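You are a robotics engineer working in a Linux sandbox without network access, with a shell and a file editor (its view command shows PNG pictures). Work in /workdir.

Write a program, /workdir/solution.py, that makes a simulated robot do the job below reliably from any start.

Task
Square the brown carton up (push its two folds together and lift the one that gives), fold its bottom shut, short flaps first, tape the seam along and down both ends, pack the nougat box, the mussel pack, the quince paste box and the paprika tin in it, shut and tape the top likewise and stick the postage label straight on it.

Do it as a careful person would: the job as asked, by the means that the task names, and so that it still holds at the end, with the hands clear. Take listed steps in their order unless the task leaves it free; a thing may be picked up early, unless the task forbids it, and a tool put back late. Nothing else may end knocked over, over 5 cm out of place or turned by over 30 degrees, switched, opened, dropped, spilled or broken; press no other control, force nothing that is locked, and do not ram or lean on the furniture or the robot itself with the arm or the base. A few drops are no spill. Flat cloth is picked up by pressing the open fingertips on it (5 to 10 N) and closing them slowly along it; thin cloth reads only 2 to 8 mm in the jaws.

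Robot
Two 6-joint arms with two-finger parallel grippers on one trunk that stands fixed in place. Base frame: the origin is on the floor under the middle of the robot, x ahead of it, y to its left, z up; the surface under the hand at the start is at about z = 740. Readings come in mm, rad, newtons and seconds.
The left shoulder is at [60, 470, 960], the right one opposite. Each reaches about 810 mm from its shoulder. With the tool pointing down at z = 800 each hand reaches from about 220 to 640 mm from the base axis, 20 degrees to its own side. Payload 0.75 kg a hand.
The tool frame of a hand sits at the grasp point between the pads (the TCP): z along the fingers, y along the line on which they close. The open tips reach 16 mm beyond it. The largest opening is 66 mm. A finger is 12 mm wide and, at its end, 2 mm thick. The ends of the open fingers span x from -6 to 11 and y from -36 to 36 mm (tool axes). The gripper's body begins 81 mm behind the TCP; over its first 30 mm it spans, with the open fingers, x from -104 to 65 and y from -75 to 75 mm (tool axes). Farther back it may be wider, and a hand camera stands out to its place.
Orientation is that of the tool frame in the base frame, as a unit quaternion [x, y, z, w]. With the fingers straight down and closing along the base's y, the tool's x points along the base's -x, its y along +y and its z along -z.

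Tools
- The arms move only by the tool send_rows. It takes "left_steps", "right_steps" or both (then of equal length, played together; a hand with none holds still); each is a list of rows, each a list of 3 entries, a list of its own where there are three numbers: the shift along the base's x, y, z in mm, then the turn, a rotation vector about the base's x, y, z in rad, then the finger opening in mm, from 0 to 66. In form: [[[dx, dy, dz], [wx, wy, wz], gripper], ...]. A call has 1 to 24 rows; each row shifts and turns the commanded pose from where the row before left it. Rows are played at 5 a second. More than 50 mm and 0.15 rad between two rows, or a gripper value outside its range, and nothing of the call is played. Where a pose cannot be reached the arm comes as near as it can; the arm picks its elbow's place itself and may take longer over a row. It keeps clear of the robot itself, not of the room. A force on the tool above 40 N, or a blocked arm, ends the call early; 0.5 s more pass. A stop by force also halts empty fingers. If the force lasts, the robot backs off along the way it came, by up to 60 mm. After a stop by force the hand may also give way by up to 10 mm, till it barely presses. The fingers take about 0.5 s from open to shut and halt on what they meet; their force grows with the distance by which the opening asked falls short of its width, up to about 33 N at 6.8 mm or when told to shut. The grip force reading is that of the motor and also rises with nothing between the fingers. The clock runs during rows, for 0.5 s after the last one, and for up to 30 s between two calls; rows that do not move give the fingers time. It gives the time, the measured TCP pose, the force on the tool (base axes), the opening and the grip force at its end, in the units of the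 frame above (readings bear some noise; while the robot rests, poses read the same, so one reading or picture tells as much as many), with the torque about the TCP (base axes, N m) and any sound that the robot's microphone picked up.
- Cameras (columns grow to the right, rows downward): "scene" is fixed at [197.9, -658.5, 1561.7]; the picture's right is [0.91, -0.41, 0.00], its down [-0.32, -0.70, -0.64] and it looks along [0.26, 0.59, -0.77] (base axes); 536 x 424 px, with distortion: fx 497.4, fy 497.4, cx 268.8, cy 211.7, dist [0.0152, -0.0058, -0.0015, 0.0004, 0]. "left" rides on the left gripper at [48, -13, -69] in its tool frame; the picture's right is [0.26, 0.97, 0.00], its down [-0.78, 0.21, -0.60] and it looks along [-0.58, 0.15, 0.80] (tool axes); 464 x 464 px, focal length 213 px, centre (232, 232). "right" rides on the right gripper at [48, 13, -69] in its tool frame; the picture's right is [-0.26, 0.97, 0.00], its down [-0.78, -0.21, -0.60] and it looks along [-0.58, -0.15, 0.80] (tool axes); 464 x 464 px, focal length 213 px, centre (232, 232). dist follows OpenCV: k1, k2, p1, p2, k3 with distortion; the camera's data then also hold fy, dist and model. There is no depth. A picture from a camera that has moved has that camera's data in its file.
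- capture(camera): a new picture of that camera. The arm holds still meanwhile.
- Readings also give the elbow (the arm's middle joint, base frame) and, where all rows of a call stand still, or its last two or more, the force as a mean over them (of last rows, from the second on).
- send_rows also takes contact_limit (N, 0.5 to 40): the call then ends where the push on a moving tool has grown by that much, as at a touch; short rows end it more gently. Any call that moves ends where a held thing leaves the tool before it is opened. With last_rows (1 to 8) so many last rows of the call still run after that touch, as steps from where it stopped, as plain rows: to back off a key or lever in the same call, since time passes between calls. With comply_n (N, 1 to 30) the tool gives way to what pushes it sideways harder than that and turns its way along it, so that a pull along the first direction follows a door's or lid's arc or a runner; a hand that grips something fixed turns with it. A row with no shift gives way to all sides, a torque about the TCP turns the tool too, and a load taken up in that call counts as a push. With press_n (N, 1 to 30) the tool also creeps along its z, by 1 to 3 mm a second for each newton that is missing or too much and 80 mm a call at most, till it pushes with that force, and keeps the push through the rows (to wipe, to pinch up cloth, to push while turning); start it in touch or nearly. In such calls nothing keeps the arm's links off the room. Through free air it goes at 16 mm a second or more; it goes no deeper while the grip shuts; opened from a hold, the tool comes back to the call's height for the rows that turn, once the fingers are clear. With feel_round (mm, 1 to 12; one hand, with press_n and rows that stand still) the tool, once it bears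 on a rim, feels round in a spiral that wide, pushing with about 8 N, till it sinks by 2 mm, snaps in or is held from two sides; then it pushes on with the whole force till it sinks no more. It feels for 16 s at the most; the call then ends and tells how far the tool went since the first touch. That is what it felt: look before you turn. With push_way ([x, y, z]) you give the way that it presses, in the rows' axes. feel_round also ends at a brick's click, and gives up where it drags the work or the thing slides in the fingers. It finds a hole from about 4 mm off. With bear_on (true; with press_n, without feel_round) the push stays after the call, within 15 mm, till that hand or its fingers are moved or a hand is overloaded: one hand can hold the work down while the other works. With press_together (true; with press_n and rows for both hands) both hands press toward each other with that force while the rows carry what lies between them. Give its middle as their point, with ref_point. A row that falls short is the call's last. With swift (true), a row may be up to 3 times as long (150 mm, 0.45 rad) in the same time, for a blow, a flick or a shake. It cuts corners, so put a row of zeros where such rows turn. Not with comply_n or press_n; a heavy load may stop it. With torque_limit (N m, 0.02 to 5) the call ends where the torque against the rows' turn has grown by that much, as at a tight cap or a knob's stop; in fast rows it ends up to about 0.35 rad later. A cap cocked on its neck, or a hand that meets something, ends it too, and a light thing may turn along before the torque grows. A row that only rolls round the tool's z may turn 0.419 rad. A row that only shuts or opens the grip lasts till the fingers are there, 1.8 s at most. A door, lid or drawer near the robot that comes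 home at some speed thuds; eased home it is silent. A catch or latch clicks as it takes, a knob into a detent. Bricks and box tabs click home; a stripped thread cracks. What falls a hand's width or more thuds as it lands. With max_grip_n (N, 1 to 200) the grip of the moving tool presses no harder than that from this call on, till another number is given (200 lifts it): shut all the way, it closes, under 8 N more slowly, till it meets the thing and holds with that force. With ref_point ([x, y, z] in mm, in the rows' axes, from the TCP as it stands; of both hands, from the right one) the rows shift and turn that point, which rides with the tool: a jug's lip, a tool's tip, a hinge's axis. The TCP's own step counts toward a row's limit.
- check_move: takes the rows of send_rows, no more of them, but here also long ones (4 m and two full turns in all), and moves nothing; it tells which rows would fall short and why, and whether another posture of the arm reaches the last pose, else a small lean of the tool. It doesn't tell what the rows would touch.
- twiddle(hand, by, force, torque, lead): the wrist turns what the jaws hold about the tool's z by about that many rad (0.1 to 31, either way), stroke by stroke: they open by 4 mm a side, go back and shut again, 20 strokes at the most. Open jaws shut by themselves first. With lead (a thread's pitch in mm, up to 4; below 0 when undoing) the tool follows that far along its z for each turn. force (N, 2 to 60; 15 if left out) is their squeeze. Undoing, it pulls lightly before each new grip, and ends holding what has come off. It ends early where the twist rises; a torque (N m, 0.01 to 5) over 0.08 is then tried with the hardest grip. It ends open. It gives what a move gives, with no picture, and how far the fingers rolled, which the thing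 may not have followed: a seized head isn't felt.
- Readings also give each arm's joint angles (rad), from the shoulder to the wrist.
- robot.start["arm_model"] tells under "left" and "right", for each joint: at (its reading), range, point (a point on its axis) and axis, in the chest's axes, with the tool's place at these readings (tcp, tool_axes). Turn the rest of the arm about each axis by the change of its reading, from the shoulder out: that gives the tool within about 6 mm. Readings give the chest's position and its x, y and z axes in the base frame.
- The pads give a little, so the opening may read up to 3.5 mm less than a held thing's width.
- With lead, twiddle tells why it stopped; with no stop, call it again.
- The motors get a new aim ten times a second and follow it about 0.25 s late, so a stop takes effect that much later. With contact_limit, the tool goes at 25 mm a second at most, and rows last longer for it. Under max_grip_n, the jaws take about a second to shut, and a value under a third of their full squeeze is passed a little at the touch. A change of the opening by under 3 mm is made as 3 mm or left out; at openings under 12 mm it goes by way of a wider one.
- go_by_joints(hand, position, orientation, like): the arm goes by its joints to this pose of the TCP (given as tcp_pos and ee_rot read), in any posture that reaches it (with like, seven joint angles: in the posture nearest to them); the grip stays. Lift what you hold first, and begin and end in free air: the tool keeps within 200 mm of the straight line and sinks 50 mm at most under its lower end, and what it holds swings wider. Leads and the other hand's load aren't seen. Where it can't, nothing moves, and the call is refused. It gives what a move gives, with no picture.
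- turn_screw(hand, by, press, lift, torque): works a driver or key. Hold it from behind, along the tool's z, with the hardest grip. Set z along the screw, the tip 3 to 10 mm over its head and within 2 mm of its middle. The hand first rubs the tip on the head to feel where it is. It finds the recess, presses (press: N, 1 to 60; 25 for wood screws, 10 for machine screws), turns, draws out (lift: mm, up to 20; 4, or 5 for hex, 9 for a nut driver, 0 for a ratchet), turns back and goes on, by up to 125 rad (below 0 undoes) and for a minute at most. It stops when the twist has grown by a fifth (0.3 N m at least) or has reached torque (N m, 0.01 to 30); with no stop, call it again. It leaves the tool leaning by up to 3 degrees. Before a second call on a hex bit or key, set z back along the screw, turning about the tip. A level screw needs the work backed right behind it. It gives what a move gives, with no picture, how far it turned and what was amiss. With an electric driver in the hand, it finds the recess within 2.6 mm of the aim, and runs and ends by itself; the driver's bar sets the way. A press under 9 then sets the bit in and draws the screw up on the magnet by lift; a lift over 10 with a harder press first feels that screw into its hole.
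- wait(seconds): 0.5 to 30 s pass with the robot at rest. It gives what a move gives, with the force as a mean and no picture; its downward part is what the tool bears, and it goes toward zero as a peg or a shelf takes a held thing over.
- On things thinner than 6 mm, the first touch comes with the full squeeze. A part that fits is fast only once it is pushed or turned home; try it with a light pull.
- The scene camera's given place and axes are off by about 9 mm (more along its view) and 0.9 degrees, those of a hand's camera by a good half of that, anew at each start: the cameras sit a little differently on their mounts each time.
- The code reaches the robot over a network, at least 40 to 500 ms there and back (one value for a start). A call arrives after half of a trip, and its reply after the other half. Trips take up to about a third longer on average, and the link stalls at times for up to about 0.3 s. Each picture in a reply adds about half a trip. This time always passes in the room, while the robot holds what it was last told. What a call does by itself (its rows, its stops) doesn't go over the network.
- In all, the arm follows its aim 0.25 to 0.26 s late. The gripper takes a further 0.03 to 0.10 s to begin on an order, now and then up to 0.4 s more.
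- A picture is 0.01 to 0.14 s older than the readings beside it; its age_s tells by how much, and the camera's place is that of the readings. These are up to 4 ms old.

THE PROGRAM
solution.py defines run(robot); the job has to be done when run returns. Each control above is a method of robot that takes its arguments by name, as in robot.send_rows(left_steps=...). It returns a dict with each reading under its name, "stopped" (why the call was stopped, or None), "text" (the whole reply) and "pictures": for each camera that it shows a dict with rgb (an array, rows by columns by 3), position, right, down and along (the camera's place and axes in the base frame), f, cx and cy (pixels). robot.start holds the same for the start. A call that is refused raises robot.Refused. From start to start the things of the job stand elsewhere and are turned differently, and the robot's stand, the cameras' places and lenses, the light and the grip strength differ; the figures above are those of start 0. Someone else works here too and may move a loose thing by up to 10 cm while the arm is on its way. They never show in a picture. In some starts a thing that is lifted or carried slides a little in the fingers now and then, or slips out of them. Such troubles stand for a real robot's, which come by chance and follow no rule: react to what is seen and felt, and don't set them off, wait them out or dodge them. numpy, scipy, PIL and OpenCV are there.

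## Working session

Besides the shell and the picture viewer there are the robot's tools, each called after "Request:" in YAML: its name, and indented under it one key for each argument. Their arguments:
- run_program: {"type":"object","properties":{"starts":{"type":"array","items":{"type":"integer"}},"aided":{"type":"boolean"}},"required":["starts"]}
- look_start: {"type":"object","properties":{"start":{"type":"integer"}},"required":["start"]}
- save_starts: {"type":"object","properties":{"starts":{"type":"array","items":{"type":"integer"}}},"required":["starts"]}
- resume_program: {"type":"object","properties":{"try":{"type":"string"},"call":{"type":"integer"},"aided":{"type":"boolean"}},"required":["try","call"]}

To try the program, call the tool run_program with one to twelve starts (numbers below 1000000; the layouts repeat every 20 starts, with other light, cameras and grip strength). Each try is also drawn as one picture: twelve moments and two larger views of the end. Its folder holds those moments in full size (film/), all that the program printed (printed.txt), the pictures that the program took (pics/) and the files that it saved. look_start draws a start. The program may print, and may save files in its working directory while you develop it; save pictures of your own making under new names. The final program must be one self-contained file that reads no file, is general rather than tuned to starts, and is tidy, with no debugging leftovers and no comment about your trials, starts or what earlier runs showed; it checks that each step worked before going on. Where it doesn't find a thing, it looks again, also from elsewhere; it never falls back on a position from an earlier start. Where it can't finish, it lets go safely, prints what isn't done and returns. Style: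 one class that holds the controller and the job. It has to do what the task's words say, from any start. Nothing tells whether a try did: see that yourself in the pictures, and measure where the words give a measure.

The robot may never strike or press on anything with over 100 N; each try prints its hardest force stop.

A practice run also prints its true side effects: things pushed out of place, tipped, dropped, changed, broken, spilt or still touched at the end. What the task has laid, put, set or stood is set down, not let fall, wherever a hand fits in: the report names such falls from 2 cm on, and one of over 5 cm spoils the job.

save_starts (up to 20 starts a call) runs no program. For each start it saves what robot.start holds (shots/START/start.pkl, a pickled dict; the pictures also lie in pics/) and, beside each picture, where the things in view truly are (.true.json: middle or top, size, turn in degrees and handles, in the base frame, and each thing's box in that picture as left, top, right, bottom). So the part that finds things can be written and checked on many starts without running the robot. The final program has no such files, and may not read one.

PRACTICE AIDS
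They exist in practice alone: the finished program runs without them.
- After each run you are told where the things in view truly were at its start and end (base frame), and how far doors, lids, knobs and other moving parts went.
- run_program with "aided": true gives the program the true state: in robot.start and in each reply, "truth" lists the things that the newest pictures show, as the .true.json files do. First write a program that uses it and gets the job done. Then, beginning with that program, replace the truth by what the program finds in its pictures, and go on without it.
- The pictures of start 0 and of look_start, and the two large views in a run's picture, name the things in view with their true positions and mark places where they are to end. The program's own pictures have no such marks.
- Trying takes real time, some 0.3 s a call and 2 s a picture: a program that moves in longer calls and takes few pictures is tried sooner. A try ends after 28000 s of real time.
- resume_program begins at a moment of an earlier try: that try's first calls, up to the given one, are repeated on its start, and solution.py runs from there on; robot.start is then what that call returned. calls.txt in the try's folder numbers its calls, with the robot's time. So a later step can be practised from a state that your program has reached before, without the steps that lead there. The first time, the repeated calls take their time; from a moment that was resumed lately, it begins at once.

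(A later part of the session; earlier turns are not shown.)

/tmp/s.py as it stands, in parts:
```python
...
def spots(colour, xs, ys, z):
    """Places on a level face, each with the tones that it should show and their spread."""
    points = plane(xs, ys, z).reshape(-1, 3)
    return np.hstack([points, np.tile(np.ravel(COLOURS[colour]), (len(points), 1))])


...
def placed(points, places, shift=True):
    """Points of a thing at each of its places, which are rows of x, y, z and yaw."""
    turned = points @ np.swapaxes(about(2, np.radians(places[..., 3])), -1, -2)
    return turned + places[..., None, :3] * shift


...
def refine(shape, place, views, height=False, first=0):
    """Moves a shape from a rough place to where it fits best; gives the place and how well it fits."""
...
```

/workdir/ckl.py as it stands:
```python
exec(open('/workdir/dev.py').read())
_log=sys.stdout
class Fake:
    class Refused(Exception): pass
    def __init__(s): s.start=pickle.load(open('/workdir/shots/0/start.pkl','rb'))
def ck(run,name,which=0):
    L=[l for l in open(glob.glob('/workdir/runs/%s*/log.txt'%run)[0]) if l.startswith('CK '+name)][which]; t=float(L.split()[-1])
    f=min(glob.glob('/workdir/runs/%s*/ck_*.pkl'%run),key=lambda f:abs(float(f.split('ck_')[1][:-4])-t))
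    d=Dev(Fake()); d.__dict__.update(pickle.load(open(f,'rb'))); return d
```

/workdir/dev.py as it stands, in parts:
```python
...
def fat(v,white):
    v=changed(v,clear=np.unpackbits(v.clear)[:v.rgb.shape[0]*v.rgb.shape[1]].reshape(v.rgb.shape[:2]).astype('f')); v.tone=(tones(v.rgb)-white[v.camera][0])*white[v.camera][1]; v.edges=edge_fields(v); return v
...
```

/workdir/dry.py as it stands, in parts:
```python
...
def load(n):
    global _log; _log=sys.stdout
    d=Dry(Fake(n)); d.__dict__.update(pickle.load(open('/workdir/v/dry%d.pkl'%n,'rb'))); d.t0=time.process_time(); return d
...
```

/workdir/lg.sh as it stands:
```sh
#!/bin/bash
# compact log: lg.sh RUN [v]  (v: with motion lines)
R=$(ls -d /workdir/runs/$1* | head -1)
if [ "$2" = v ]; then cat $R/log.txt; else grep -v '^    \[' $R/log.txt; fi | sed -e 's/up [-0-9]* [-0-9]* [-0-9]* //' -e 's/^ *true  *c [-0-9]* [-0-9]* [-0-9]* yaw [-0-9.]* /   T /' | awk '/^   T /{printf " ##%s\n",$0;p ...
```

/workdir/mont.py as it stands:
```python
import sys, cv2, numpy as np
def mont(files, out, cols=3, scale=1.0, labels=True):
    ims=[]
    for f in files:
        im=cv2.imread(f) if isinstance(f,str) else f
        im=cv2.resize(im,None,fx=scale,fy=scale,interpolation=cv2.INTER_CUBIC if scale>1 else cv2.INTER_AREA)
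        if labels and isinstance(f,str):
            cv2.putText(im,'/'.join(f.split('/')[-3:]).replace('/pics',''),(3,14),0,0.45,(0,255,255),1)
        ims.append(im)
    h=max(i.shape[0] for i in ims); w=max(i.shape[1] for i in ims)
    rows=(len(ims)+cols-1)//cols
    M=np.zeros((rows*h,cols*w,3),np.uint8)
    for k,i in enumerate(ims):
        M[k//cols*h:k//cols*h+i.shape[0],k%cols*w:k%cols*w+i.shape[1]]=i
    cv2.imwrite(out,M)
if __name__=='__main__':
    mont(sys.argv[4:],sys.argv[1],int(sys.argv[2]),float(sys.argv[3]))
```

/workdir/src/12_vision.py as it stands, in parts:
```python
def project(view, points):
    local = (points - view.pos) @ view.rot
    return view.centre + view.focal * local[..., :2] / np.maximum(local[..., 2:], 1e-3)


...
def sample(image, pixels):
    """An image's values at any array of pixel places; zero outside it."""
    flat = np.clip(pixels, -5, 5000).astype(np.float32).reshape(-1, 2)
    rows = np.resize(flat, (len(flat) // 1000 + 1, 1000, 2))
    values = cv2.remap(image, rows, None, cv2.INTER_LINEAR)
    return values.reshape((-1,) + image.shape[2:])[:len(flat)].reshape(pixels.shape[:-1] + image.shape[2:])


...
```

Request:
run_program:
  starts: [102,103,105,107,109,111]
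  aided: true

```text
start 102: the program ran to its end; ended at 1251 s after 577 calls; force stops 0; side effects: none; picture: runs/100_start102/film.png
truly, at the start (base frame, mm): brown carton middle [450.0, -105.0, 742.0], turned -74.0 degrees; nougat box middle [337.0, 97.0, 759.0], turned -7.0 degrees; brown carton inside top [410.0, -117.0, 816.0], turned -74.0 degrees; mussel pack middle [335.0, 184.0, 762.0], turned -12.0 degrees; quince paste box middle [474.0, 263.0, 766.0], turned -13.0 degrees; paprika tin middle [456.0, 145.0, 781.0], turned -3.0 degrees; postage label middle [353.0, 297.0, 823.0], turned -9.0 degrees; label feeder middle [357.0, 323.0, 785.0], turned -9.0 degrees; parcel board middle [391.0, 215.0, 744.0], turned -9.0 degrees; brown carton left bottom flap middle [363.0, -96.0, 748.0], turned to 0.0 degrees (shut 90.0, open 0.0); brown carton front bottom flap middle [369.0, -128.0, 742.0], turned to 0.0 degrees (shut 90.0, open 0.0); brown carton left wall middle [441.0, -74.0, 748.0], turned to 2.0 degrees (shut 90.0, open 0.0); brown carton back bottom flap middle [409.0, -268.0, 751.0], turned to 0.0 degrees (shut 90.0, open 0.0); brown carton back wall middle [490.0, -244.0, 751.0], turned to 178.0 degrees (shut 90.0, open 0.0); brown carton left top flap middle [519.0, -51.0, 748.0], turned to 0.0 degrees (shut 90.0, open 0.0); brown carton front top flap middle [532.0, -81.0, 742.0], turned to 0.0 degrees (shut 90.0, open 0.0)
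truly, at the end (base frame, mm): brown carton middle [381.0, -371.0, 790.0], turned 160.0 degrees; nougat box middle [348.0, -278.0, 758.0], turned -110.0 degrees; brown carton inside top [407.0, -301.0, 748.0], turned 160.0 degrees; mussel pack middle [291.0, -6.0, 754.0], turned -60.0 degrees; quince paste box middle [474.0, 263.0, 766.0], turned -13.0 degrees; paprika tin middle [456.0, 145.0, 781.0], turned -3.0 degrees; postage label middle [353.0, 297.0, 823.0], turned -9.0 degrees; brown carton right top flap middle [304.0, -263.0, 871.0], turned to -0.1 degrees (shut 90.0, open 0.0); brown carton front top flap middle [372.0, -397.0, 862.0], turned to -50.4 degrees (shut 90.0, open 0.0); brown carton back top flap middle [436.0, -202.0, 862.0], turned to -49.9 degrees (shut 90.0, open 0.0); brown carton right wall middle [304.0, -263.0, 790.0], turned to 87.5 degrees (shut 90.0, open 0.0); brown carton left top flap middle [504.0, -336.0, 871.0], turned to 0.1 degrees (shut 90.0, open 0.0); brown carton back wall middle [427.0, -229.0, 790.0], turned to 92.5 degrees (shut 90.0, open 0.0); brown carton right bottom flap middle [339.0, -274.0, 746.0], turned to 89.9 degrees (shut 90.0, open 0.0); red tape gun middle [428.0, -508.0, 777.0], turned -4.0 degrees; brown carton back bottom flap middle [414.0, -264.0, 742.0], turned to 90.0 degrees (shut 90.0, open 0.0)
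truly, parts that move: brown carton left bottom flap turns from 90 (shut) to 0 (open) degrees: 0 at the start, 0 to 150.7 on the way, 89.9 at the end; brown carton front bottom flap turns from 90 (shut) to 0 (open) degrees: 0 at the start, 0 to 90.4 on the way, 90.2 at the end; brown carton left wall turns from 90 (shut) to 0 (open) degrees: 2 at the start, 2 to 135 on the way, 87.5 at the end; brown carton back bottom flap turns from 90 (shut) to 0 (open) degrees: 0 at the start, -1.5 to 90.3 on the way, 90 at the end; brown carton back wall turns from 90 (shut) to 0 (open) degrees: 178 at the start, 45 to 178 on the way, 92.5 at the end; brown carton left top flap turns from 90 (shut) to 0 (open) degrees: 0 at the start, 0 to 0.1 on the way, 0.1 at the end; brown carton front top flap turns from 90 (shut) to 0 (open) degrees: 0 at the start, -90.9 to 10.3 on the way, -50.4 at the end; brown carton back top flap turns from 90 (shut) to 0 (open) degrees: 0 at the start, -89.5 to 2.1 on the way, -49.9 at the end
pack_next: the mussel pack cannot be got at
pack_next: the mussel pack cannot be got at
pack_next: the mussel pack cannot be got at
pack_next: the mussel pack cannot be got at

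start 103: the program ran to its end; ended at 1243 s after 559 calls; force stops 0; side effects: none; picture: runs/100_start103/film.png
truly, at the start (base frame, mm): nougat box middle [382.0, 156.0, 759.0], turned -87.0 degrees; brown carton inside top [433.0, -130.0, 816.0], turned -100.0 degrees; mussel pack middle [467.0, 173.0, 762.0], turned -92.0 degrees; quince paste box middle [569.0, 50.0, 766.0], turned -93.0 degrees; paprika tin middle [449.0, 47.0, 781.0], turned -83.0 degrees; postage label middle [582.0, 175.0, 823.0], turned -89.0 degrees; brown carton front bottom flap middle [391.0, -123.0, 742.0], turned to 0.0 degrees (shut 90.0, open 0.0); brown carton left bottom flap middle [400.0, -91.0, 748.0], turned to 0.0 degrees (shut 90.0, open 0.0); brown carton back bottom flap middle [364.0, -265.0, 751.0], turned to 0.0 degrees (shut 90.0, open 0.0); brown carton left wall middle [480.0, -106.0, 748.0], turned to 2.0 degrees (shut 90.0, open 0.0); brown carton back wall middle [448.0, -281.0, 751.0], turned to 178.0 degrees (shut 90.0, open 0.0); brown carton left top flap middle [560.0, -121.0, 748.0], turned to 0.0 degrees (shut 90.0, open 0.0); brown carton front top flap middle [558.0, -154.0, 742.0], turned to 0.0 degrees (shut 90.0, open 0.0); brown carton back top flap middle [532.0, -296.0, 751.0], turned to 0.0 degrees (shut 90.0, open 0.0); parcel board middle [508.0, 123.0, 744.0], turned -89.0 degrees
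truly, at the end (base frame, mm): brown carton middle [410.0, -365.0, 790.0], turned 170.0 degrees; nougat box middle [361.0, -279.0, 758.0], turned 81.0 degrees; brown carton inside top [422.0, -292.0, 748.0], turned 170.0 degrees; mussel pack middle [467.0, 173.0, 762.0], turned -92.0 degrees; quince paste box middle [569.0, 50.0, 766.0], turned -93.0 degrees; paprika tin middle [449.0, 47.0, 781.0], turned -83.0 degrees; postage label middle [582.0, 175.0, 823.0], turned -89.0 degrees; brown carton front top flap middle [405.0, -394.0, 860.0], turned to -53.6 degrees (shut 90.0, open 0.0); brown carton right top flap middle [314.0, -273.0, 871.0], turned to -0.2 degrees (shut 90.0, open 0.0); brown carton back top flap middle [433.0, -190.0, 863.0], turned to -48.3 degrees (shut 90.0, open 0.0); brown carton left top flap middle [525.0, -308.0, 871.0], turned to 0.1 degrees (shut 90.0, open 0.0); brown carton right wall middle [314.0, -273.0, 790.0], turned to 87.4 degrees (shut 90.0, open 0.0); brown carton back wall middle [428.0, -217.0, 790.0], turned to 92.6 degrees (shut 90.0, open 0.0); brown carton right bottom flap middle [350.0, -278.0, 746.0], turned to 89.9 degrees (shut 90.0, open 0.0); brown carton back bottom flap middle [422.0, -254.0, 742.0], turned to 90.2 degrees (shut 90.0, open 0.0); brown carton front bottom flap middle [416.0, -328.0, 742.0], turned to 90.2 degrees (shut 90.0, open 0.0)
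truly, parts that move: brown carton front bottom flap turns from 90 (shut) to 0 (open) degrees: 0 at the start, -0.4 to 90.4 on the way, 90.2 at the end; brown carton left bottom flap turns from 90 (shut) to 0 (open) degrees: 0 at the start, 0 to 153 on the way, 89.9 at the end; brown carton back bottom flap turns from 90 (shut) to 0 (open) degrees: 0 at the start, -1.4 to 90.4 on the way, 90.2 at the end; brown carton left wall turns from 90 (shut) to 0 (open) degrees: 2 at the start, 2 to 135 on the way, 87.4 at the end; brown carton back wall turns from 90 (shut) to 0 (open) degrees: 178 at the start, 45 to 178 on the way, 92.6 at the end; brown carton left top flap turns from 90 (shut) to 0 (open) degrees: 0 at the start, -0.1 to 0.1 on the way, 0.1 at the end; brown carton front top flap turns from 90 (shut) to 0 (open) degrees: 0 at the start, -94.9 to 1.7 on the way, -53.6 at the end; brown carton back top flap turns from 90 (shut) to 0 (open) degrees: 0 at the start, -86.6 to 2.2 on the way, -48.3 at the end
pack_next: the mussel pack cannot be got at
pack_next: the mussel pack cannot be got at
pack_next: the mussel pack cannot be got at
pack_next: the mussel pack cannot be got at

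start 105: the program ran to its end; ended at 249 s after 107 calls; force stops 0; side effects: none; picture: runs/100_start105/film.png
truly, at the start (base frame, mm): brown carton middle [358.0, -229.0, 742.0], turned -94.0 degrees; nougat box middle [448.0, 209.0, 759.0], turned 174.0 degrees; brown carton inside top [316.0, -226.0, 816.0], turned -94.0 degrees; mussel pack middle [452.0, 122.0, 762.0], turned 169.0 degrees; quince paste box middle [315.0, 40.0, 766.0], turned 168.0 degrees; paprika tin middle [331.0, 159.0, 781.0], turned 178.0 degrees; postage label middle [437.0, 8.0, 823.0], turned 172.0 degrees; label feeder middle [433.0, -17.0, 785.0], turned 172.0 degrees; parcel board middle [397.0, 89.0, 744.0], turned 172.0 degrees; brown carton left wall middle [360.0, -196.0, 748.0], turned to 2.0 degrees (shut 90.0, open 0.0); brown carton left bottom flap middle [279.0, -191.0, 748.0], turned to 0.0 degrees (shut 90.0, open 0.0); brown carton left top flap middle [441.0, -202.0, 748.0], turned to 0.0 degrees (shut 90.0, open 0.0); brown carton front bottom flap middle [273.0, -223.0, 742.0], turned to 0.0 degrees (shut 90.0, open 0.0); brown carton front top flap middle [443.0, -235.0, 742.0], turned to 0.0 degrees (shut 90.0, open 0.0); brown carton back wall middle [348.0, -374.0, 751.0], turned to 178.0 degrees (shut 90.0, open 0.0); brown carton back bottom flap middle [263.0, -368.0, 751.0], turned to 0.0 degrees (shut 90.0, open 0.0)
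truly, at the end (base frame, mm): brown carton middle [345.0, -203.0, 742.0], turned -88.0 degrees; nougat box middle [448.0, 209.0, 759.0], turned 174.0 degrees; brown carton inside top [303.0, -204.0, 816.0], turned -88.0 degrees; mussel pack middle [452.0, 123.0, 762.0], turned 169.0 degrees; quince paste box middle [315.0, 40.0, 766.0], turned 168.0 degrees; paprika tin middle [331.0, 159.0, 781.0], turned 178.0 degrees; postage label middle [437.0, 9.0, 823.0], turned 172.0 degrees; brown carton back bottom flap middle [263.0, -305.0, 851.0], turned to 0.1 degrees (shut 90.0, open 0.0); brown carton back wall middle [348.0, -302.0, 851.0], turned to 133.4 degrees (shut 90.0, open 0.0); brown carton left bottom flap middle [262.0, -149.0, 798.0], turned to 0.4 degrees (shut 90.0, open 0.0); brown carton left wall middle [343.0, -146.0, 798.0], turned to 46.6 degrees (shut 90.0, open 0.0); brown carton right bottom flap middle [268.0, -361.0, 795.0], turned to -0.0 degrees (shut 90.0, open 0.0); brown carton back top flap middle [433.0, -300.0, 851.0], turned to 0.2 degrees (shut 90.0, open 0.0); brown carton right wall middle [349.0, -359.0, 795.0], turned to 46.6 degrees (shut 90.0, open 0.0); brown carton left top flap middle [424.0, -145.0, 797.0], turned to 1.4 degrees (shut 90.0, open 0.0); brown carton front bottom flap middle [260.0, -206.0, 742.0], turned to 0.1 degrees (shut 90.0, open 0.0)
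truly, parts that move: brown carton left wall turns from 90 (shut) to 0 (open) degrees: 2 at the start, 2 to 98.2 on the way, 46.6 at the end; brown carton left bottom flap turns from 90 (shut) to 0 (open) degrees: 0 at the start, 0 to 0.4 on the way, 0.4 at the end; brown carton left top flap turns from 90 (shut) to 0 (open) degrees: 0 at the start, 0 to 6 on the way, 1.4 at the end; brown carton front bottom flap turns from 90 (shut) to 0 (open) degrees: 0 at the start, 0 to 0.1 on the way, 0.1 at the end; brown carton front top flap turns from 90 (shut) to 0 (open) degrees: 0 at the start, 0 to 0 on the way, 0 at the end; brown carton back wall turns from 90 (shut) to 0 (open) degrees: 178 at the start, 81.8 to 178 on the way, 133.4 at the end; brown carton back bottom flap turns from 90 (shut) to 0 (open) degrees: 0 at the start, 0 to 0.1 on the way, 0.1 at the end; brown carton back top flap turns from 90 (shut) to 0 (open) degrees: 0 at the start, 0 to 0.2 on the way, 0.2 at the end
stand_up: the right hand cannot get there
stand_up: the right hand cannot get there
stand_up: the right hand cannot get there
stand_up: the right hand cannot get there

start 107: the program ran to its end; ended at 1248 s after 639 calls; force stops 0; side effects: none; picture: runs/100_start107/film.png
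truly, at the start (base frame, mm): brown carton middle [395.0, -170.0, 742.0], turned -86.0 degrees; nougat box middle [430.0, 270.0, 759.0], turned -168.0 degrees; brown carton inside top [353.0, -173.0, 816.0], turned -86.0 degrees; mussel pack middle [460.0, 189.0, 762.0], turned -173.0 degrees; quince paste box middle [355.0, 68.0, 766.0], turned -174.0 degrees; paprika tin middle [334.0, 186.0, 781.0], turned -164.0 degrees; postage label middle [481.0, 76.0, 823.0], turned -170.0 degrees; brown carton left bottom flap middle [312.0, -143.0, 748.0], turned to 0.0 degrees (shut 90.0, open 0.0); brown carton front bottom flap middle [310.0, -176.0, 742.0], turned to 0.0 degrees (shut 90.0, open 0.0); brown carton left wall middle [393.0, -138.0, 748.0], turned to 2.0 degrees (shut 90.0, open 0.0); label feeder middle [485.0, 51.0, 785.0], turned -170.0 degrees; brown carton back bottom flap middle [320.0, -321.0, 751.0], turned to 0.0 degrees (shut 90.0, open 0.0); parcel board middle [418.0, 141.0, 744.0], turned -170.0 degrees; brown carton back wall middle [405.0, -315.0, 751.0], turned to 178.0 degrees (shut 90.0, open 0.0); brown carton left top flap middle [474.0, -132.0, 748.0], turned to 0.0 degrees (shut 90.0, open 0.0); brown carton front top flap middle [480.0, -164.0, 742.0], turned to 0.0 degrees (shut 90.0, open 0.0)
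truly, at the end (base frame, mm): brown carton middle [414.0, -368.0, 790.0], turned 174.0 degrees; nougat box middle [359.0, -288.0, 758.0], turned 85.0 degrees; brown carton inside top [422.0, -294.0, 748.0], turned 174.0 degrees; mussel pack middle [485.0, -300.0, 761.0], turned 81.0 degrees; quince paste box middle [423.0, -269.0, 762.0], turned 174.0 degrees; paprika tin middle [292.0, -22.0, 773.0], turned 106.0 degrees; postage label middle [481.0, 76.0, 823.0], turned -170.0 degrees; brown carton back top flap middle [427.0, -193.0, 863.0], turned to -47.0 degrees (shut 90.0, open 0.0); brown carton front top flap middle [411.0, -397.0, 861.0], turned to -52.3 degrees (shut 90.0, open 0.0); brown carton right top flap middle [313.0, -282.0, 871.0], turned to -0.3 degrees (shut 90.0, open 0.0); brown carton back wall middle [424.0, -220.0, 790.0], turned to 92.6 degrees (shut 90.0, open 0.0); brown carton left top flap middle [526.0, -305.0, 871.0], turned to -0.6 degrees (shut 90.0, open 0.0); brown carton right wall middle [313.0, -282.0, 790.0], turned to 87.4 degrees (shut 90.0, open 0.0); label feeder middle [485.0, 51.0, 785.0], turned -170.0 degrees; brown carton back bottom flap middle [420.0, -256.0, 742.0], turned to 90.0 degrees (shut 90.0, open 0.0); brown carton right bottom flap middle [350.0, -285.0, 746.0], turned to 89.9 degrees (shut 90.0, open 0.0)
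truly, parts that move: brown carton left bottom flap turns from 90 (shut) to 0 (open) degrees: 0 at the start, 0 to 151.9 on the way, 89.9 at the end; brown carton front bottom flap turns from 90 (shut) to 0 (open) degrees: 0 at the start, 0 to 90.4 on the way, 90.2 at the end; brown carton left wall turns from 90 (shut) to 0 (open) degrees: 2 at the start, 2 to 135 on the way, 87.4 at the end; brown carton back bottom flap turns from 90 (shut) to 0 (open) degrees: 0 at the start, -1.5 to 90.3 on the way, 90 at the end; brown carton back wall turns from 90 (shut) to 0 (open) degrees: 178 at the start, 45 to 178 on the way, 92.6 at the end; brown carton left top flap turns from 90 (shut) to 0 (open) degrees: 0 at the start, -1.1 to 5 on the way, -0.6 at the end; brown carton front top flap turns from 90 (shut) to 0 (open) degrees: 0 at the start, -93.7 to 1.3 on the way, -52.3 at the end; brown carton back top flap turns from 90 (shut) to 0 (open) degrees: 0 at the start, -85 to 3 on the way, -47 at the end
pack_next: the paprika tin cannot be got at
pack_next: the paprika tin cannot be got at
pack_next: the paprika tin cannot be got at
pack_next: the paprika tin cannot be got at

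start 109: the program ran to its end; ended at 995 s after 486 calls; force stops 0; side effects: none; picture: runs/100_start109/film.png
truly, at the start (base frame, mm): brown carton middle [369.0, -137.0, 742.0], turned -67.0 degrees; nougat box middle [425.0, 99.0, 759.0], turned -11.0 degrees; brown carton inside top [331.0, -154.0, 816.0], turned -67.0 degrees; mussel pack middle [430.0, 186.0, 762.0], turned -16.0 degrees; quince paste box middle [575.0, 254.0, 766.0], turned -17.0 degrees; paprika tin middle [547.0, 137.0, 781.0], turned -7.0 degrees; postage label middle [457.0, 297.0, 823.0], turned -13.0 degrees; brown carton left bottom flap middle [282.0, -139.0, 748.0], turned to 0.0 degrees (shut 90.0, open 0.0); parcel board middle [488.0, 213.0, 744.0], turned -13.0 degrees; label feeder middle [463.0, 323.0, 785.0], turned -13.0 degrees; brown carton front bottom flap middle [291.0, -171.0, 742.0], turned to 0.0 degrees (shut 90.0, open 0.0); brown carton left wall middle [357.0, -107.0, 748.0], turned to 2.0 degrees (shut 90.0, open 0.0); brown carton left top flap middle [431.0, -75.0, 748.0], turned to 0.0 degrees (shut 90.0, open 0.0); brown carton front top flap middle [448.0, -104.0, 742.0], turned to 0.0 degrees (shut 90.0, open 0.0); brown carton back bottom flap middle [348.0, -304.0, 751.0], turned to 0.0 degrees (shut 90.0, open 0.0); brown carton back wall middle [426.0, -271.0, 751.0], turned to 178.0 degrees (shut 90.0, open 0.0)
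truly, at the end (base frame, mm): brown carton middle [379.0, -364.0, 790.0], turned 172.0 degrees; nougat box middle [327.0, -283.0, 759.0], turned -96.0 degrees; brown carton inside top [389.0, -290.0, 748.0], turned 172.0 degrees; mussel pack middle [447.0, -299.0, 762.0], turned -97.0 degrees; quince paste box middle [575.0, 254.0, 766.0], turned -17.0 degrees; paprika tin middle [379.0, -331.0, 777.0], turned -98.0 degrees; postage label middle [457.0, 298.0, 823.0], turned -13.0 degrees; brown carton front top flap middle [376.0, -393.0, 861.0], turned to -51.0 degrees (shut 90.0, open 0.0); brown carton right top flap middle [280.0, -276.0, 871.0], turned to 0.1 degrees (shut 90.0, open 0.0); brown carton left top flap middle [493.0, -304.0, 871.0], turned to -1.3 degrees (shut 90.0, open 0.0); brown carton right wall middle [280.0, -276.0, 790.0], turned to 87.5 degrees (shut 90.0, open 0.0); brown carton back top flap middle [396.0, -189.0, 864.0], turned to -47.4 degrees (shut 90.0, open 0.0); brown carton front bottom flap middle [384.0, -327.0, 742.0], turned to 90.2 degrees (shut 90.0, open 0.0); brown carton right bottom flap middle [317.0, -279.0, 746.0], turned to 89.9 degrees (shut 90.0, open 0.0); brown carton back wall middle [393.0, -216.0, 790.0], turned to 92.5 degrees (shut 90.0, open 0.0); brown carton left wall middle [492.0, -304.0, 790.0], turned to 87.5 degrees (shut 90.0, open 0.0)
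truly, parts that move: brown carton left bottom flap turns from 90 (shut) to 0 (open) degrees: 0 at the start, 0 to 149.3 on the way, 89.9 at the end; brown carton front bottom flap turns from 90 (shut) to 0 (open) degrees: 0 at the start, 0 to 90.4 on the way, 90.2 at the end; brown carton left wall turns from 90 (shut) to 0 (open) degrees: 2 at the start, 2 to 135 on the way, 87.5 at the end; brown carton left top flap turns from 90 (shut) to 0 (open) degrees: 0 at the start, -1.4 to 0 on the way, -1.3 at the end; brown carton front top flap turns from 90 (shut) to 0 (open) degrees: 0 at the start, -91.6 to 2.1 on the way, -51 at the end; brown carton back bottom flap turns from 90 (shut) to 0 (open) degrees: 0 at the start, -1.5 to 90.3 on the way, 89.8 at the end; brown carton back wall turns from 90 (shut) to 0 (open) degrees: 178 at the start, 45 to 178 on the way, 92.5 at the end; brown carton back top flap turns from 90 (shut) to 0 (open) degrees: 0 at the start, -86 to 2.3 on the way, -47.4 at the end
pack_next: no hand can take the quince paste box
pack_next: no hand can take the quince paste box
pack_next: no hand can take the quince paste box
pack_next: no hand can take the quince paste box

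start 111: the program ran to its end; ended at 900 s after 450 calls; force stops 2, the hardest at 40 N; side effects: none; picture: runs/100_start111/film.png
truly, at the start (base frame, mm): nougat box middle [646.0, 78.0, 759.0], turned 92.0 degrees; brown carton inside top [459.0, -133.0, 816.0], turned -99.0 degrees; mussel pack middle [561.0, 62.0, 762.0], turned 87.0 degrees; quince paste box middle [460.0, 187.0, 766.0], turned 86.0 degrees; paprika tin middle [580.0, 188.0, 781.0], turned 96.0 degrees; postage label middle [446.0, 61.0, 823.0], turned 90.0 degrees; label feeder middle [420.0, 61.0, 785.0], turned 90.0 degrees; brown carton front bottom flap middle [416.0, -126.0, 742.0], turned to 0.0 degrees (shut 90.0, open 0.0); brown carton left bottom flap middle [425.0, -95.0, 748.0], turned to 0.0 degrees (shut 90.0, open 0.0); brown carton back bottom flap middle [393.0, -269.0, 751.0], turned to 0.0 degrees (shut 90.0, open 0.0); brown carton left wall middle [506.0, -108.0, 748.0], turned to 2.0 degrees (shut 90.0, open 0.0); brown carton back wall middle [477.0, -283.0, 751.0], turned to 178.0 degrees (shut 90.0, open 0.0); parcel board middle [521.0, 112.0, 744.0], turned 90.0 degrees; brown carton left top flap middle [586.0, -121.0, 748.0], turned to 0.0 degrees (shut 90.0, open 0.0); brown carton front top flap middle [584.0, -154.0, 742.0], turned to 0.0 degrees (shut 90.0, open 0.0); brown carton back top flap middle [561.0, -297.0, 751.0], turned to 0.0 degrees (shut 90.0, open 0.0)
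truly, at the end (base frame, mm): brown carton middle [375.0, -295.0, 861.0], turned -22.0 degrees; nougat box middle [646.0, 78.0, 759.0], turned 92.0 degrees; brown carton inside top [403.0, -226.0, 904.0], turned -22.0 degrees; mussel pack middle [561.0, 63.0, 762.0], turned 87.0 degrees; quince paste box middle [460.0, 187.0, 766.0], turned 86.0 degrees; paprika tin middle [580.0, 188.0, 781.0], turned 96.0 degrees; postage label middle [446.0, 62.0, 823.0], turned 91.0 degrees; brown carton front bottom flap middle [389.0, -261.0, 909.0], turned to 90.4 degrees (shut 90.0, open 0.0); brown carton left bottom flap middle [340.0, -203.0, 904.0], turned to 92.4 degrees (shut 90.0, open 0.0); brown carton back bottom flap middle [422.0, -194.0, 909.0], turned to 90.3 degrees (shut 90.0, open 0.0); brown carton left wall middle [306.0, -188.0, 861.0], turned to 87.3 degrees (shut 90.0, open 0.0); brown carton back wall middle [436.0, -160.0, 861.0], turned to 92.7 degrees (shut 90.0, open 0.0); brown carton right bottom flap middle [471.0, -252.0, 905.0], turned to 91.4 degrees (shut 90.0, open 0.0); brown carton right wall middle [505.0, -267.0, 861.0], turned to 87.3 degrees (shut 90.0, open 0.0); brown carton left top flap middle [306.0, -188.0, 780.0], turned to -0.5 degrees (shut 90.0, open 0.0); brown carton front top flap middle [375.0, -295.0, 776.0], turned to 1.1 degrees (shut 90.0, open 0.0)
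truly, parts that move: brown carton front bottom flap turns from 90 (shut) to 0 (open) degrees: 0 at the start, -0.3 to 90.5 on the way, 90.4 at the end; brown carton left bottom flap turns from 90 (shut) to 0 (open) degrees: 0 at the start, 0 to 153.1 on the way, 92.4 at the end; brown carton back bottom flap turns from 90 (shut) to 0 (open) degrees: 0 at the start, -5.4 to 90.4 on the way, 90.3 at the end; brown carton left wall turns from 90 (shut) to 0 (open) degrees: 2 at the start, 2 to 135 on the way, 87.3 at the end; brown carton back wall turns from 90 (shut) to 0 (open) degrees: 178 at the start, 45 to 178 on the way, 92.7 at the end; brown carton left top flap turns from 90 (shut) to 0 (open) degrees: 0 at the start, -0.6 to 9.1 on the way, -0.5 at the end; brown carton front top flap turns from 90 (shut) to 0 (open) degrees: 0 at the start, 0 to 2.6 on the way, 1.1 at the end; brown carton back top flap turns from 90 (shut) to 0 (open) degrees: 0 at the start, -1.6 to 2.4 on the way, 1.1 at the end
open_up: stopped in row 8 (right hand): the force on the tool passed its limit at 40 N (the readings are from after the stop); the commanded pose is now the measured one
open_up: stopped in row 8 (right hand): the force on the tool passed its limit at 40 N (the readings are from after the stop); the commanded pose is now the measured one
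seal: the tape does not reach down both ends
seal: the tape does not reach down both ends
```

```bash
cd /workdir; for s in 102 103 107; do echo "#### $s"; W=170 ./lg.sh 100_start$s | sed -n '/packing it/,$p' | grep -v "fit 0" | head -42; done
```

```text
#### 102
== packing it t 627
  place 349 -101 -19 strain 2.9 now 339 -129 -26 strain 3.4 (4 s)
CK spread  call 288 t 634
  place 400 -304 -19 strain 7.0 now 334 -127 -27 strain 30.5 (8 s)
CK carry 400 -304 call 304 t 678
CK pack_next  call 322 t 712
   move nougat box 335 96 751 -7 -> 287 -5 743 150
   [324] spot nougat box moved 0.7 e 0.53 c 0.57 335 97 751 -7 err -0 1 0 0.3 tilt 0
   [342] spot nougat box moved 0.6 e 0.60 c 0.52 287 -5 743 150 err -1 1 0 0.3 tilt 0
CK pack_next  call 343 t 747
   move nougat box 287 -5 743 150 -> 341 -282 750 70
   [347] spot nougat box moved 2.0 e 0.64 c 0.58 289 -7 743 150 err 0 -0 0 0.3 tilt 0
   [362] spot nougat box moved None e 0.63 c 0.13 341 -282 750 70 err -3 -2 0 0.4 tilt 0
   [368] spot nougat box moved None e 0.40 c 0.16 341 -282 750 70 err -3 -2 0 0.4 tilt 0
   [374] spot nougat box moved 2.9 e 0.44 c 0.19 343 -281 751 250 err -1 -2 1 0.1 tilt 0
CK pack_next  call 378 t 814
   move mussel pack 334 183 751 -12 -> 287 -5 743 120
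   [381] spot mussel pack moved 0.7 e 0.68 c 0.18 334 183 751 -12 err 0 1 0 0.3 tilt 0
   [396] spot mussel pack moved 2.5 e 0.70 c 0.15 287 -7 743 120 err -1 0 0 -0.2 tilt 0
CK pack_next  call 397 t 846
   move mussel pack 287 -7 743 120 -> 462 -326 750 71
   [400] spot mussel pack moved None e 0.70 c 0.04 287 -7 743 120 err -1 0 0 -0.2 tilt 0
   [406] spot mussel pack moved 2.0 e 0.79 c 0.42 288 -8 743 120 err -0 -1 0 0.0 tilt 0
   [409] spot mussel pack moved None e 0.70 c 0.08 288 -8 743 120 err -0 -1 0 0.0 tilt 0
   [415] spot mussel pack moved 1.1 e 0.79 c 0.44 289 -8 743 120 err 0 -1 0 0.5 tilt 0
   [418] spot mussel pack moved None e 0.70 c 0.06 289 -8 743 120 err 0 -1 0 0.5 tilt 0
   [425] spot mussel pack moved 0.0 e 0.79 c 0.44 289 -8 743 120 err 0 -1 0 0.5 tilt 0
   [428] spot mussel pack moved None e 0.70 c 0.04 289 -8 743 120 err 0 -1 0 0.5 tilt 0
   [434] spot mussel pack moved 0.0 e 0.80 c 0.43 289 -8 743 120 err 0 -1 0 0.5 tilt 0
  FAILED pack_next  : the mussel pack cannot be got at @ approach:1458 < move_good:2290 < pack_next:2336
CK pack_next  call 442 t 948
   move mussel pack 289 -8 743 120 -> 462 -325 750 71
   [446] spot mussel pack moved None e 0.64 c 0.03 289 -8 743 120 err 0 -1 0 0.5 tilt 0
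   [452] spot mussel pack moved 0.6 e 0.79 c 0.44 289 -9 743 120 err 0 -1 0 0.5 tilt 0
   [455] spot mussel pack moved None e 0.63 c 0.05 289 -9 743 120 err 0 -1 0 0.5 tilt 0
   [461] spot mussel pack moved 0.4 e 0.79 c 0.42 289 -8 743 120 err 0 -1 0 0.5 tilt 0
   [464] spot mussel pack moved None e 0.63 c 0.07 289 -8 743 120 err 0 -1 0 0.5 tilt 0
   [470] spot mussel pack moved 0.9 e 0.79 c 0.42 288 -8 743 120 err -0 -1 0 0.0 tilt 0
   [473] spot mussel pack moved None e 0.64 c 0.06 288 -8 743 120 err -0 -1 0 0.0 tilt 0
   [479] spot mussel pack moved 0.6 e 0.78 c 0.42 289 -9 743 120 err 0 -1 0 0.0 tilt 0
  FAILED pack_next  : the mussel pack cannot be got at @ approach:1458 < move_good:2290 < pack_next:2336
CK pack_next  call 487 t 1049
#### 103
== packing it t 690
  place 418 -151 -26 strain 5.1 now 353 -155 -29 strain inf (4 s)
CK carry 418 -151 call 307 t 698
CK spread  call 324 t 733
  place 423 -290 -9 strain 8.8 now 410 -165 -26 strain 42.3 (15 s)
CK carry 423 -290 call 342 t 786
CK pack_next  call 359 t 815
   move nougat box 387 154 747 93 -> 350 -50 739 150
   [361] spot nougat box moved 1.0 e 0.49 c 0.56 387 155 747 93 err 0 -0 0 0.5 tilt 0
   [375] spot nougat box moved 7.1 e 0.55 c 0.37 355 -55 739 150 err 4 -3 0 0.2 tilt 0
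CK pack_next  call 376 t 852
   move nougat box 355 -55 739 150 -> 360 -282 746 81
   [380] spot nougat box moved 5.3 e 0.61 c 0.44 351 -52 739 150 err -0 0 0 0.2 tilt 0
   [398] spot nougat box moved 6.5 e 0.71 c 0.21 365 -279 746 81 err -0 1 0 0.2 tilt 0
CK pack_next  call 402 t 907
   move mussel pack 472 171 747 88 -> 350 -50 739 150
   [404] spot mussel pack moved None e 0.71 c 0.06 472 171 747 88 err -0 -0 0 -0.3 tilt 0
   [409] spot mussel pack moved 0.9 e 0.74 c 0.31 472 171 747 88 err -0 -0 0 0.2 tilt 0
   [412] spot mussel pack moved None e 0.63 c 0.07 472 171 747 88 err -0 -0 0 0.2 tilt 0
   [417] spot mussel pack moved 0.0 e 0.75 c 0.33 472 171 747 88 err -0 -0 0 0.2 tilt 0
   [420] spot mussel pack moved None e 0.70 c 0.07 472 171 747 88 err -0 -0 0 0.2 tilt 0
   [425] spot mussel pack moved 0.0 e 0.75 c 0.35 472 171 747 88 err -0 -0 0 0.2 tilt 0
   [428] spot mussel pack moved None e 0.71 c 0.08 472 171 747 88 err -0 -0 0 0.2 tilt 0
   [433] spot mussel pack moved 0.0 e 0.74 c 0.31 472 171 747 88 err -0 -0 0 0.2 tilt 0
  FAILED pack_next  : the mussel pack cannot be got at @ approach:1458 < move_good:2290 < relay:2317 < pack_next:2332
CK pack_next  call 440 t 990
   move mussel pack 472 171 747 88 -> 350 -50 739 150
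   [442] spot mussel pack moved None e 0.64 c 0.07 472 171 747 88 err -0 -0 0 0.2 tilt 0
   [447] spot mussel pack moved 0.0 e 0.74 c 0.32 472 171 747 88 err -0 -0 0 0.2 tilt 0
   [450] spot mussel pack moved None e 0.70 c 0.08 472 171 747 88 err -0 -0 0 0.2 tilt 0
   [455] spot mussel pack moved 0.0 e 0.75 c 0.34 472 171 747 88 err -0 -0 0 0.2 tilt 0
   [458] spot mussel pack moved None e 0.63 c 0.06 472 171 747 88 err -0 -0 0 0.2 tilt 0
   [463] spot mussel pack moved 0.0 e 0.75 c 0.38 472 171 747 88 err -0 -0 0 0.2 tilt 0
   [466] spot mussel pack moved None e 0.63 c 0.07 472 171 747 88 err -0 -0 0 0.2 tilt 0
   [471] spot mussel pack moved 0.0 e 0.75 c 0.33 472 171 747 88 err -0 -0 0 0.2 tilt 0
  FAILED pack_next  : the mussel pack cannot be got at @ approach:1458 < move_good:2290 < relay:2317 < pack_next:2332
CK pack_next  call 479 t 1074
   move mussel pack 472 171 747 88 -> 350 -50 739 150
   [482] spot mussel pack moved None e 0.64 c 0.07 472 171 747 88 err -0 -0 0 0.2 tilt 0
   [487] spot mussel pack moved 0.0 e 0.75 c 0.31 472 171 747 88 err -0 -0 0 0.2 tilt 0
   [490] spot mussel pack moved None e 0.71 c 0.07 472 171 747 88 err -0 -0 0 0.2 tilt 0
   [495] spot mussel pack moved 0.0 e 0.74 c 0.32 472 171 747 88 err -0 -0 0 0.2 tilt 0
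#### 107
== packing it t 598
  place 360 -164 -11 strain 4.1 now 356 -164 -26 strain 6.1 (4 s)
CK spread  call 304 t 605
  place 418 -296 -6 strain 8.6 now 350 -168 -24 strain 39.7 (13 s)
CK carry 418 -296 call 320 t 648
CK pack_next  call 338 t 674
   move nougat box 429 269 746 12 -> 291 -65 738 120
   [340] spot nougat box moved 0.6 e 0.48 c 0.41 429 270 746 192 err -0 0 0 0.3 tilt 0
   [354] spot nougat box moved 3.4 e 0.59 c 0.45 292 -67 738 119 err -0 -2 0 -0.3 tilt 0
CK pack_next  call 355 t 705
   move nougat box 292 -67 738 119 -> 353 -289 745 84
   [358] spot nougat box moved 0.6 e 0.60 c 0.43 292 -67 738 119 err -1 -1 0 -0.3 tilt 0
   [375] spot nougat box moved 2.0 e 0.70 c 0.20 355 -288 745 84 err -1 -0 0 -0.3 tilt 0
CK pack_next  call 379 t 748
   move mussel pack 460 189 746 187 -> 291 -65 738 135
   [381] spot mussel pack moved 0.4 e 0.62 c 0.13 459 189 746 187 err 0 0 0 0.3 tilt 0
   [394] spot mussel pack moved None e 0.58 c 0.07 291 -65 738 135 err -2 2 0 -0.7 tilt 0
   [399] spot mussel pack moved 3.3 e 0.80 c 0.37 293 -67 738 136 err 0 0 0 0.1 tilt 0
CK pack_next  call 400 t 782
   move mussel pack 293 -67 738 136 -> 480 -301 745 85
   [403] spot mussel pack moved 0.7 e 0.71 c 0.14 293 -67 738 136 err 0 -0 0 0.6 tilt 0
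   [419] spot mussel pack moved 6.0 e 0.69 c 0.19 476 -301 745 83 err -0 -1 0 0.4 tilt 0
CK pack_next  call 423 t 825
   move quince paste box 353 68 746 96 -> 419 -267 745 85
   tight right plan_move carton with mussel pack 0 @8 (4 -31 15); carton with nougat box 3 @8 (4 31 15)
   [425] spot quince paste box moved 1.0 e 0.65 c 0.56 353 68 746 96 err 0 -0 0 0.7 tilt 0
   tight right plan_move carton with mussel pack 0 @8 (4 -31 15); carton with nougat box 3 @8 (4 31 15)
   [443] spot quince paste box moved 4.2 e 0.66 c 0.36 418 -270 745 84 err -1 -1 3 0.4 tilt 0
CK pack_next  call 447 t 862
   move paprika tin 332 187 746 15 -> 291 -20 738 105
   [449] spot paprika tin moved 1.1 e 0.59 c 0.20 333 187 746 15 err 0 1 0 -0.7 tilt 0
   [466] spot paprika tin moved 1.9 e 0.58 c 0.28 290 -22 738 105 err 0 0 0 -0.7 tilt 0
CK pack_next  call 467 t 892
   move paprika tin 290 -22 738 105 -> 413 -334 745 84
   [470] spot paprika tin moved None e 0.59 c 0.07 290 -22 738 105 err 0 0 0 -0.7 tilt 0
   [476] spot paprika tin moved 1.8 e 0.61 c 0.49 290 -23 738 106 err 0 -1 0 0.2 tilt 0
   [479] spot paprika tin moved None e 0.59 c 0.08 290 -23 738 106 err 0 -1 0 0.2 tilt 0
   [485] spot paprika tin moved 0.6 e 0.62 c 0.47 290 -22 738 106 err 1 -0 0 0.2 tilt 0
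   [488] spot paprika tin moved None e 0.59 c 0.08 290 -22 738 106 err 1 -0 0 0.2 tilt 0
   [494] spot paprika tin moved 0.4 e 0.62 c 0.48 290 -22 738 106 err 0 -0 0 0.2 tilt 0
   [497] spot paprika tin moved None e 0.59 c 0.07 290 -22 738 106 err 0 -0 0 0.2 tilt 0
   [503] spot paprika tin moved 0.6 e 0.61 c 0.48 290 -23 738 106 err 1 -1 0 0.2 tilt 0
```

```bash
cd /workdir; export OMP_NUM_THREADS=1 OPENBLAS_NUM_THREADS=1; sed -n '/^def tones/,/^def [a-z]*(/p;/^def colour_cast/,/^$/p' src/12_vision.py; cat > t12.py <<'E'
exec(open('/workdir/ckl.py').read())
import mont
ims=[]
for f in sys.argv[1:]:
    r,n=f.split(':'); d=pickle.load(open(glob.glob('runs/%s*/spot_%04d.pkl'%(r,int(n)))[0],'rb')); views=[fat(v,d['white']) for v in d['views']]
    t=d['thing']; fit=refine(t.shape,t.place,views)
    for v in views[:1]:
        P=placed(t.shape.spots[:,:3],fit.place); px=project(v,P); T=sample(v.tone,px); k=sample(v.clear,px)
        print(f,v.camera,'e %.2f c %.2f'%(fit.edge,fit.colour),'known %.1f'%k.sum(),'tone',np.median(T[k>.5],0) if (k>.5).any() else None,'want',t.shape.spots[0,3:6],d['white'][v.camera])
        im=v.rgb[...,::-1].copy(); im[v.clear<.5]//=2
        for p in px: cv2.circle(im,tuple(int(x) for x in p),2,(0,255,0),-1)
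        ims.append(im)
mont.mont(ims,'v/a.png',3,1.2)
E
python3 t12.py 100_start102:400 100_start103:404 100_start107:470 100_start102:362 100_start107:394 100_start102:406
```

```text
def tones(rgb):
    """Brightness, red against green and green against blue, all as logarithms."""
    r, g, b = np.moveaxis(np.log(rgb.astype(np.float32) + 10), -1, 0)
    return np.stack([(r + 2 * g + b) / 4, r - g, g - b], -1)


def colour_cast(views):
def colour_cast(views):
    """The tones of white in some pictures of one camera, and the gain that gives the table's wood its usual depth."""
    """The tones of white in some pictures of one camera, and the gain that gives the table's wood its usual depth."""
    tone = np.concatenate([tones(view.rgb)[view.clear > 0][::7] for view in views])
    tone = np.concatenate([tones(view.rgb)[view.clear > 0][::7] for view in views])
    bright = tone[tone[:, 0] > np.percentile(tone[:, 0], 60)]
    bright = tone[tone[:, 0] > np.percentile(tone[:, 0], 60)]
    white = np.median(bright[bright[:, 2] < np.percentile(bright[:, 2], 15) + 0.06], 0)
    white = np.median(bright[bright[:, 2] < np.percentile(bright[:, 2], 15) + 0.06], 0)
    wood = (tone - white)[(np.abs(tone - white - COLOURS["wood"][0])[:, 1:] < 0.18).all(-1), 1:]
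    wood = (tone - white)[(np.abs(tone - white - COLOURS["wood"][0])[:, 1:] < 0.18).all(-1), 1:]
    return white.astype(np.float32), np.float32(sum(COLOURS["wood"][0][1:]) / np.median(wood, 0).sum())
    return white.astype(np.float32), np.float32(sum(COLOURS["wood"][0][1:]) / np.median(wood, 0).sum())
100_start102:400 right e 0.70 c 0.05 known 15.0 tone [-0.9  -0.67 -0.62] want [-0.5  -0.27 -0.36] (array([5.3 , 0.  , 0.04], dtype=float32), np.float32(1.0298077))
100_start103:404 left e 0.71 c 0.07 known 15.0 tone [-0.79 -0.64 -0.64] want [-0.5  -0.27 -0.36] (array([ 5.42, -0.02,  0.01], dtype=float32), np.float32(1.3272693))
100_start107:470 right e 0.59 c 0.07 known 15.0 tone [-1.07  1.13  0.58] want [-0.7  0.9  0.2] (array([ 5.32, -0.02, -0.02], dtype=float32), np.float32(1.1401668))
100_start102:362 right e 0.67 c 0.08 known 15.0 tone [-0.21  0.1   0.17] want [0.1  0.04 0.09] (array([5.3 , 0.  , 0.04], dtype=float32), np.float32(1.0298077))
100_start107:394 left e 0.68 c 0.02 known 15.0 tone [-0.8  -0.72 -0.66] want [-0.5  -0.27 -0.36] (array([ 5.3 , -0.01,  0.01], dtype=float32), np.float32(1.2059791))
100_start102:406 left e 0.79 c 0.42 known 15.0 tone [-0.54 -0.41 -0.5 ] want [-0.5  -0.27 -0.36] (array([5.29, 0.  , 0.03], dtype=float32), np.float32(1.0167873))
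```

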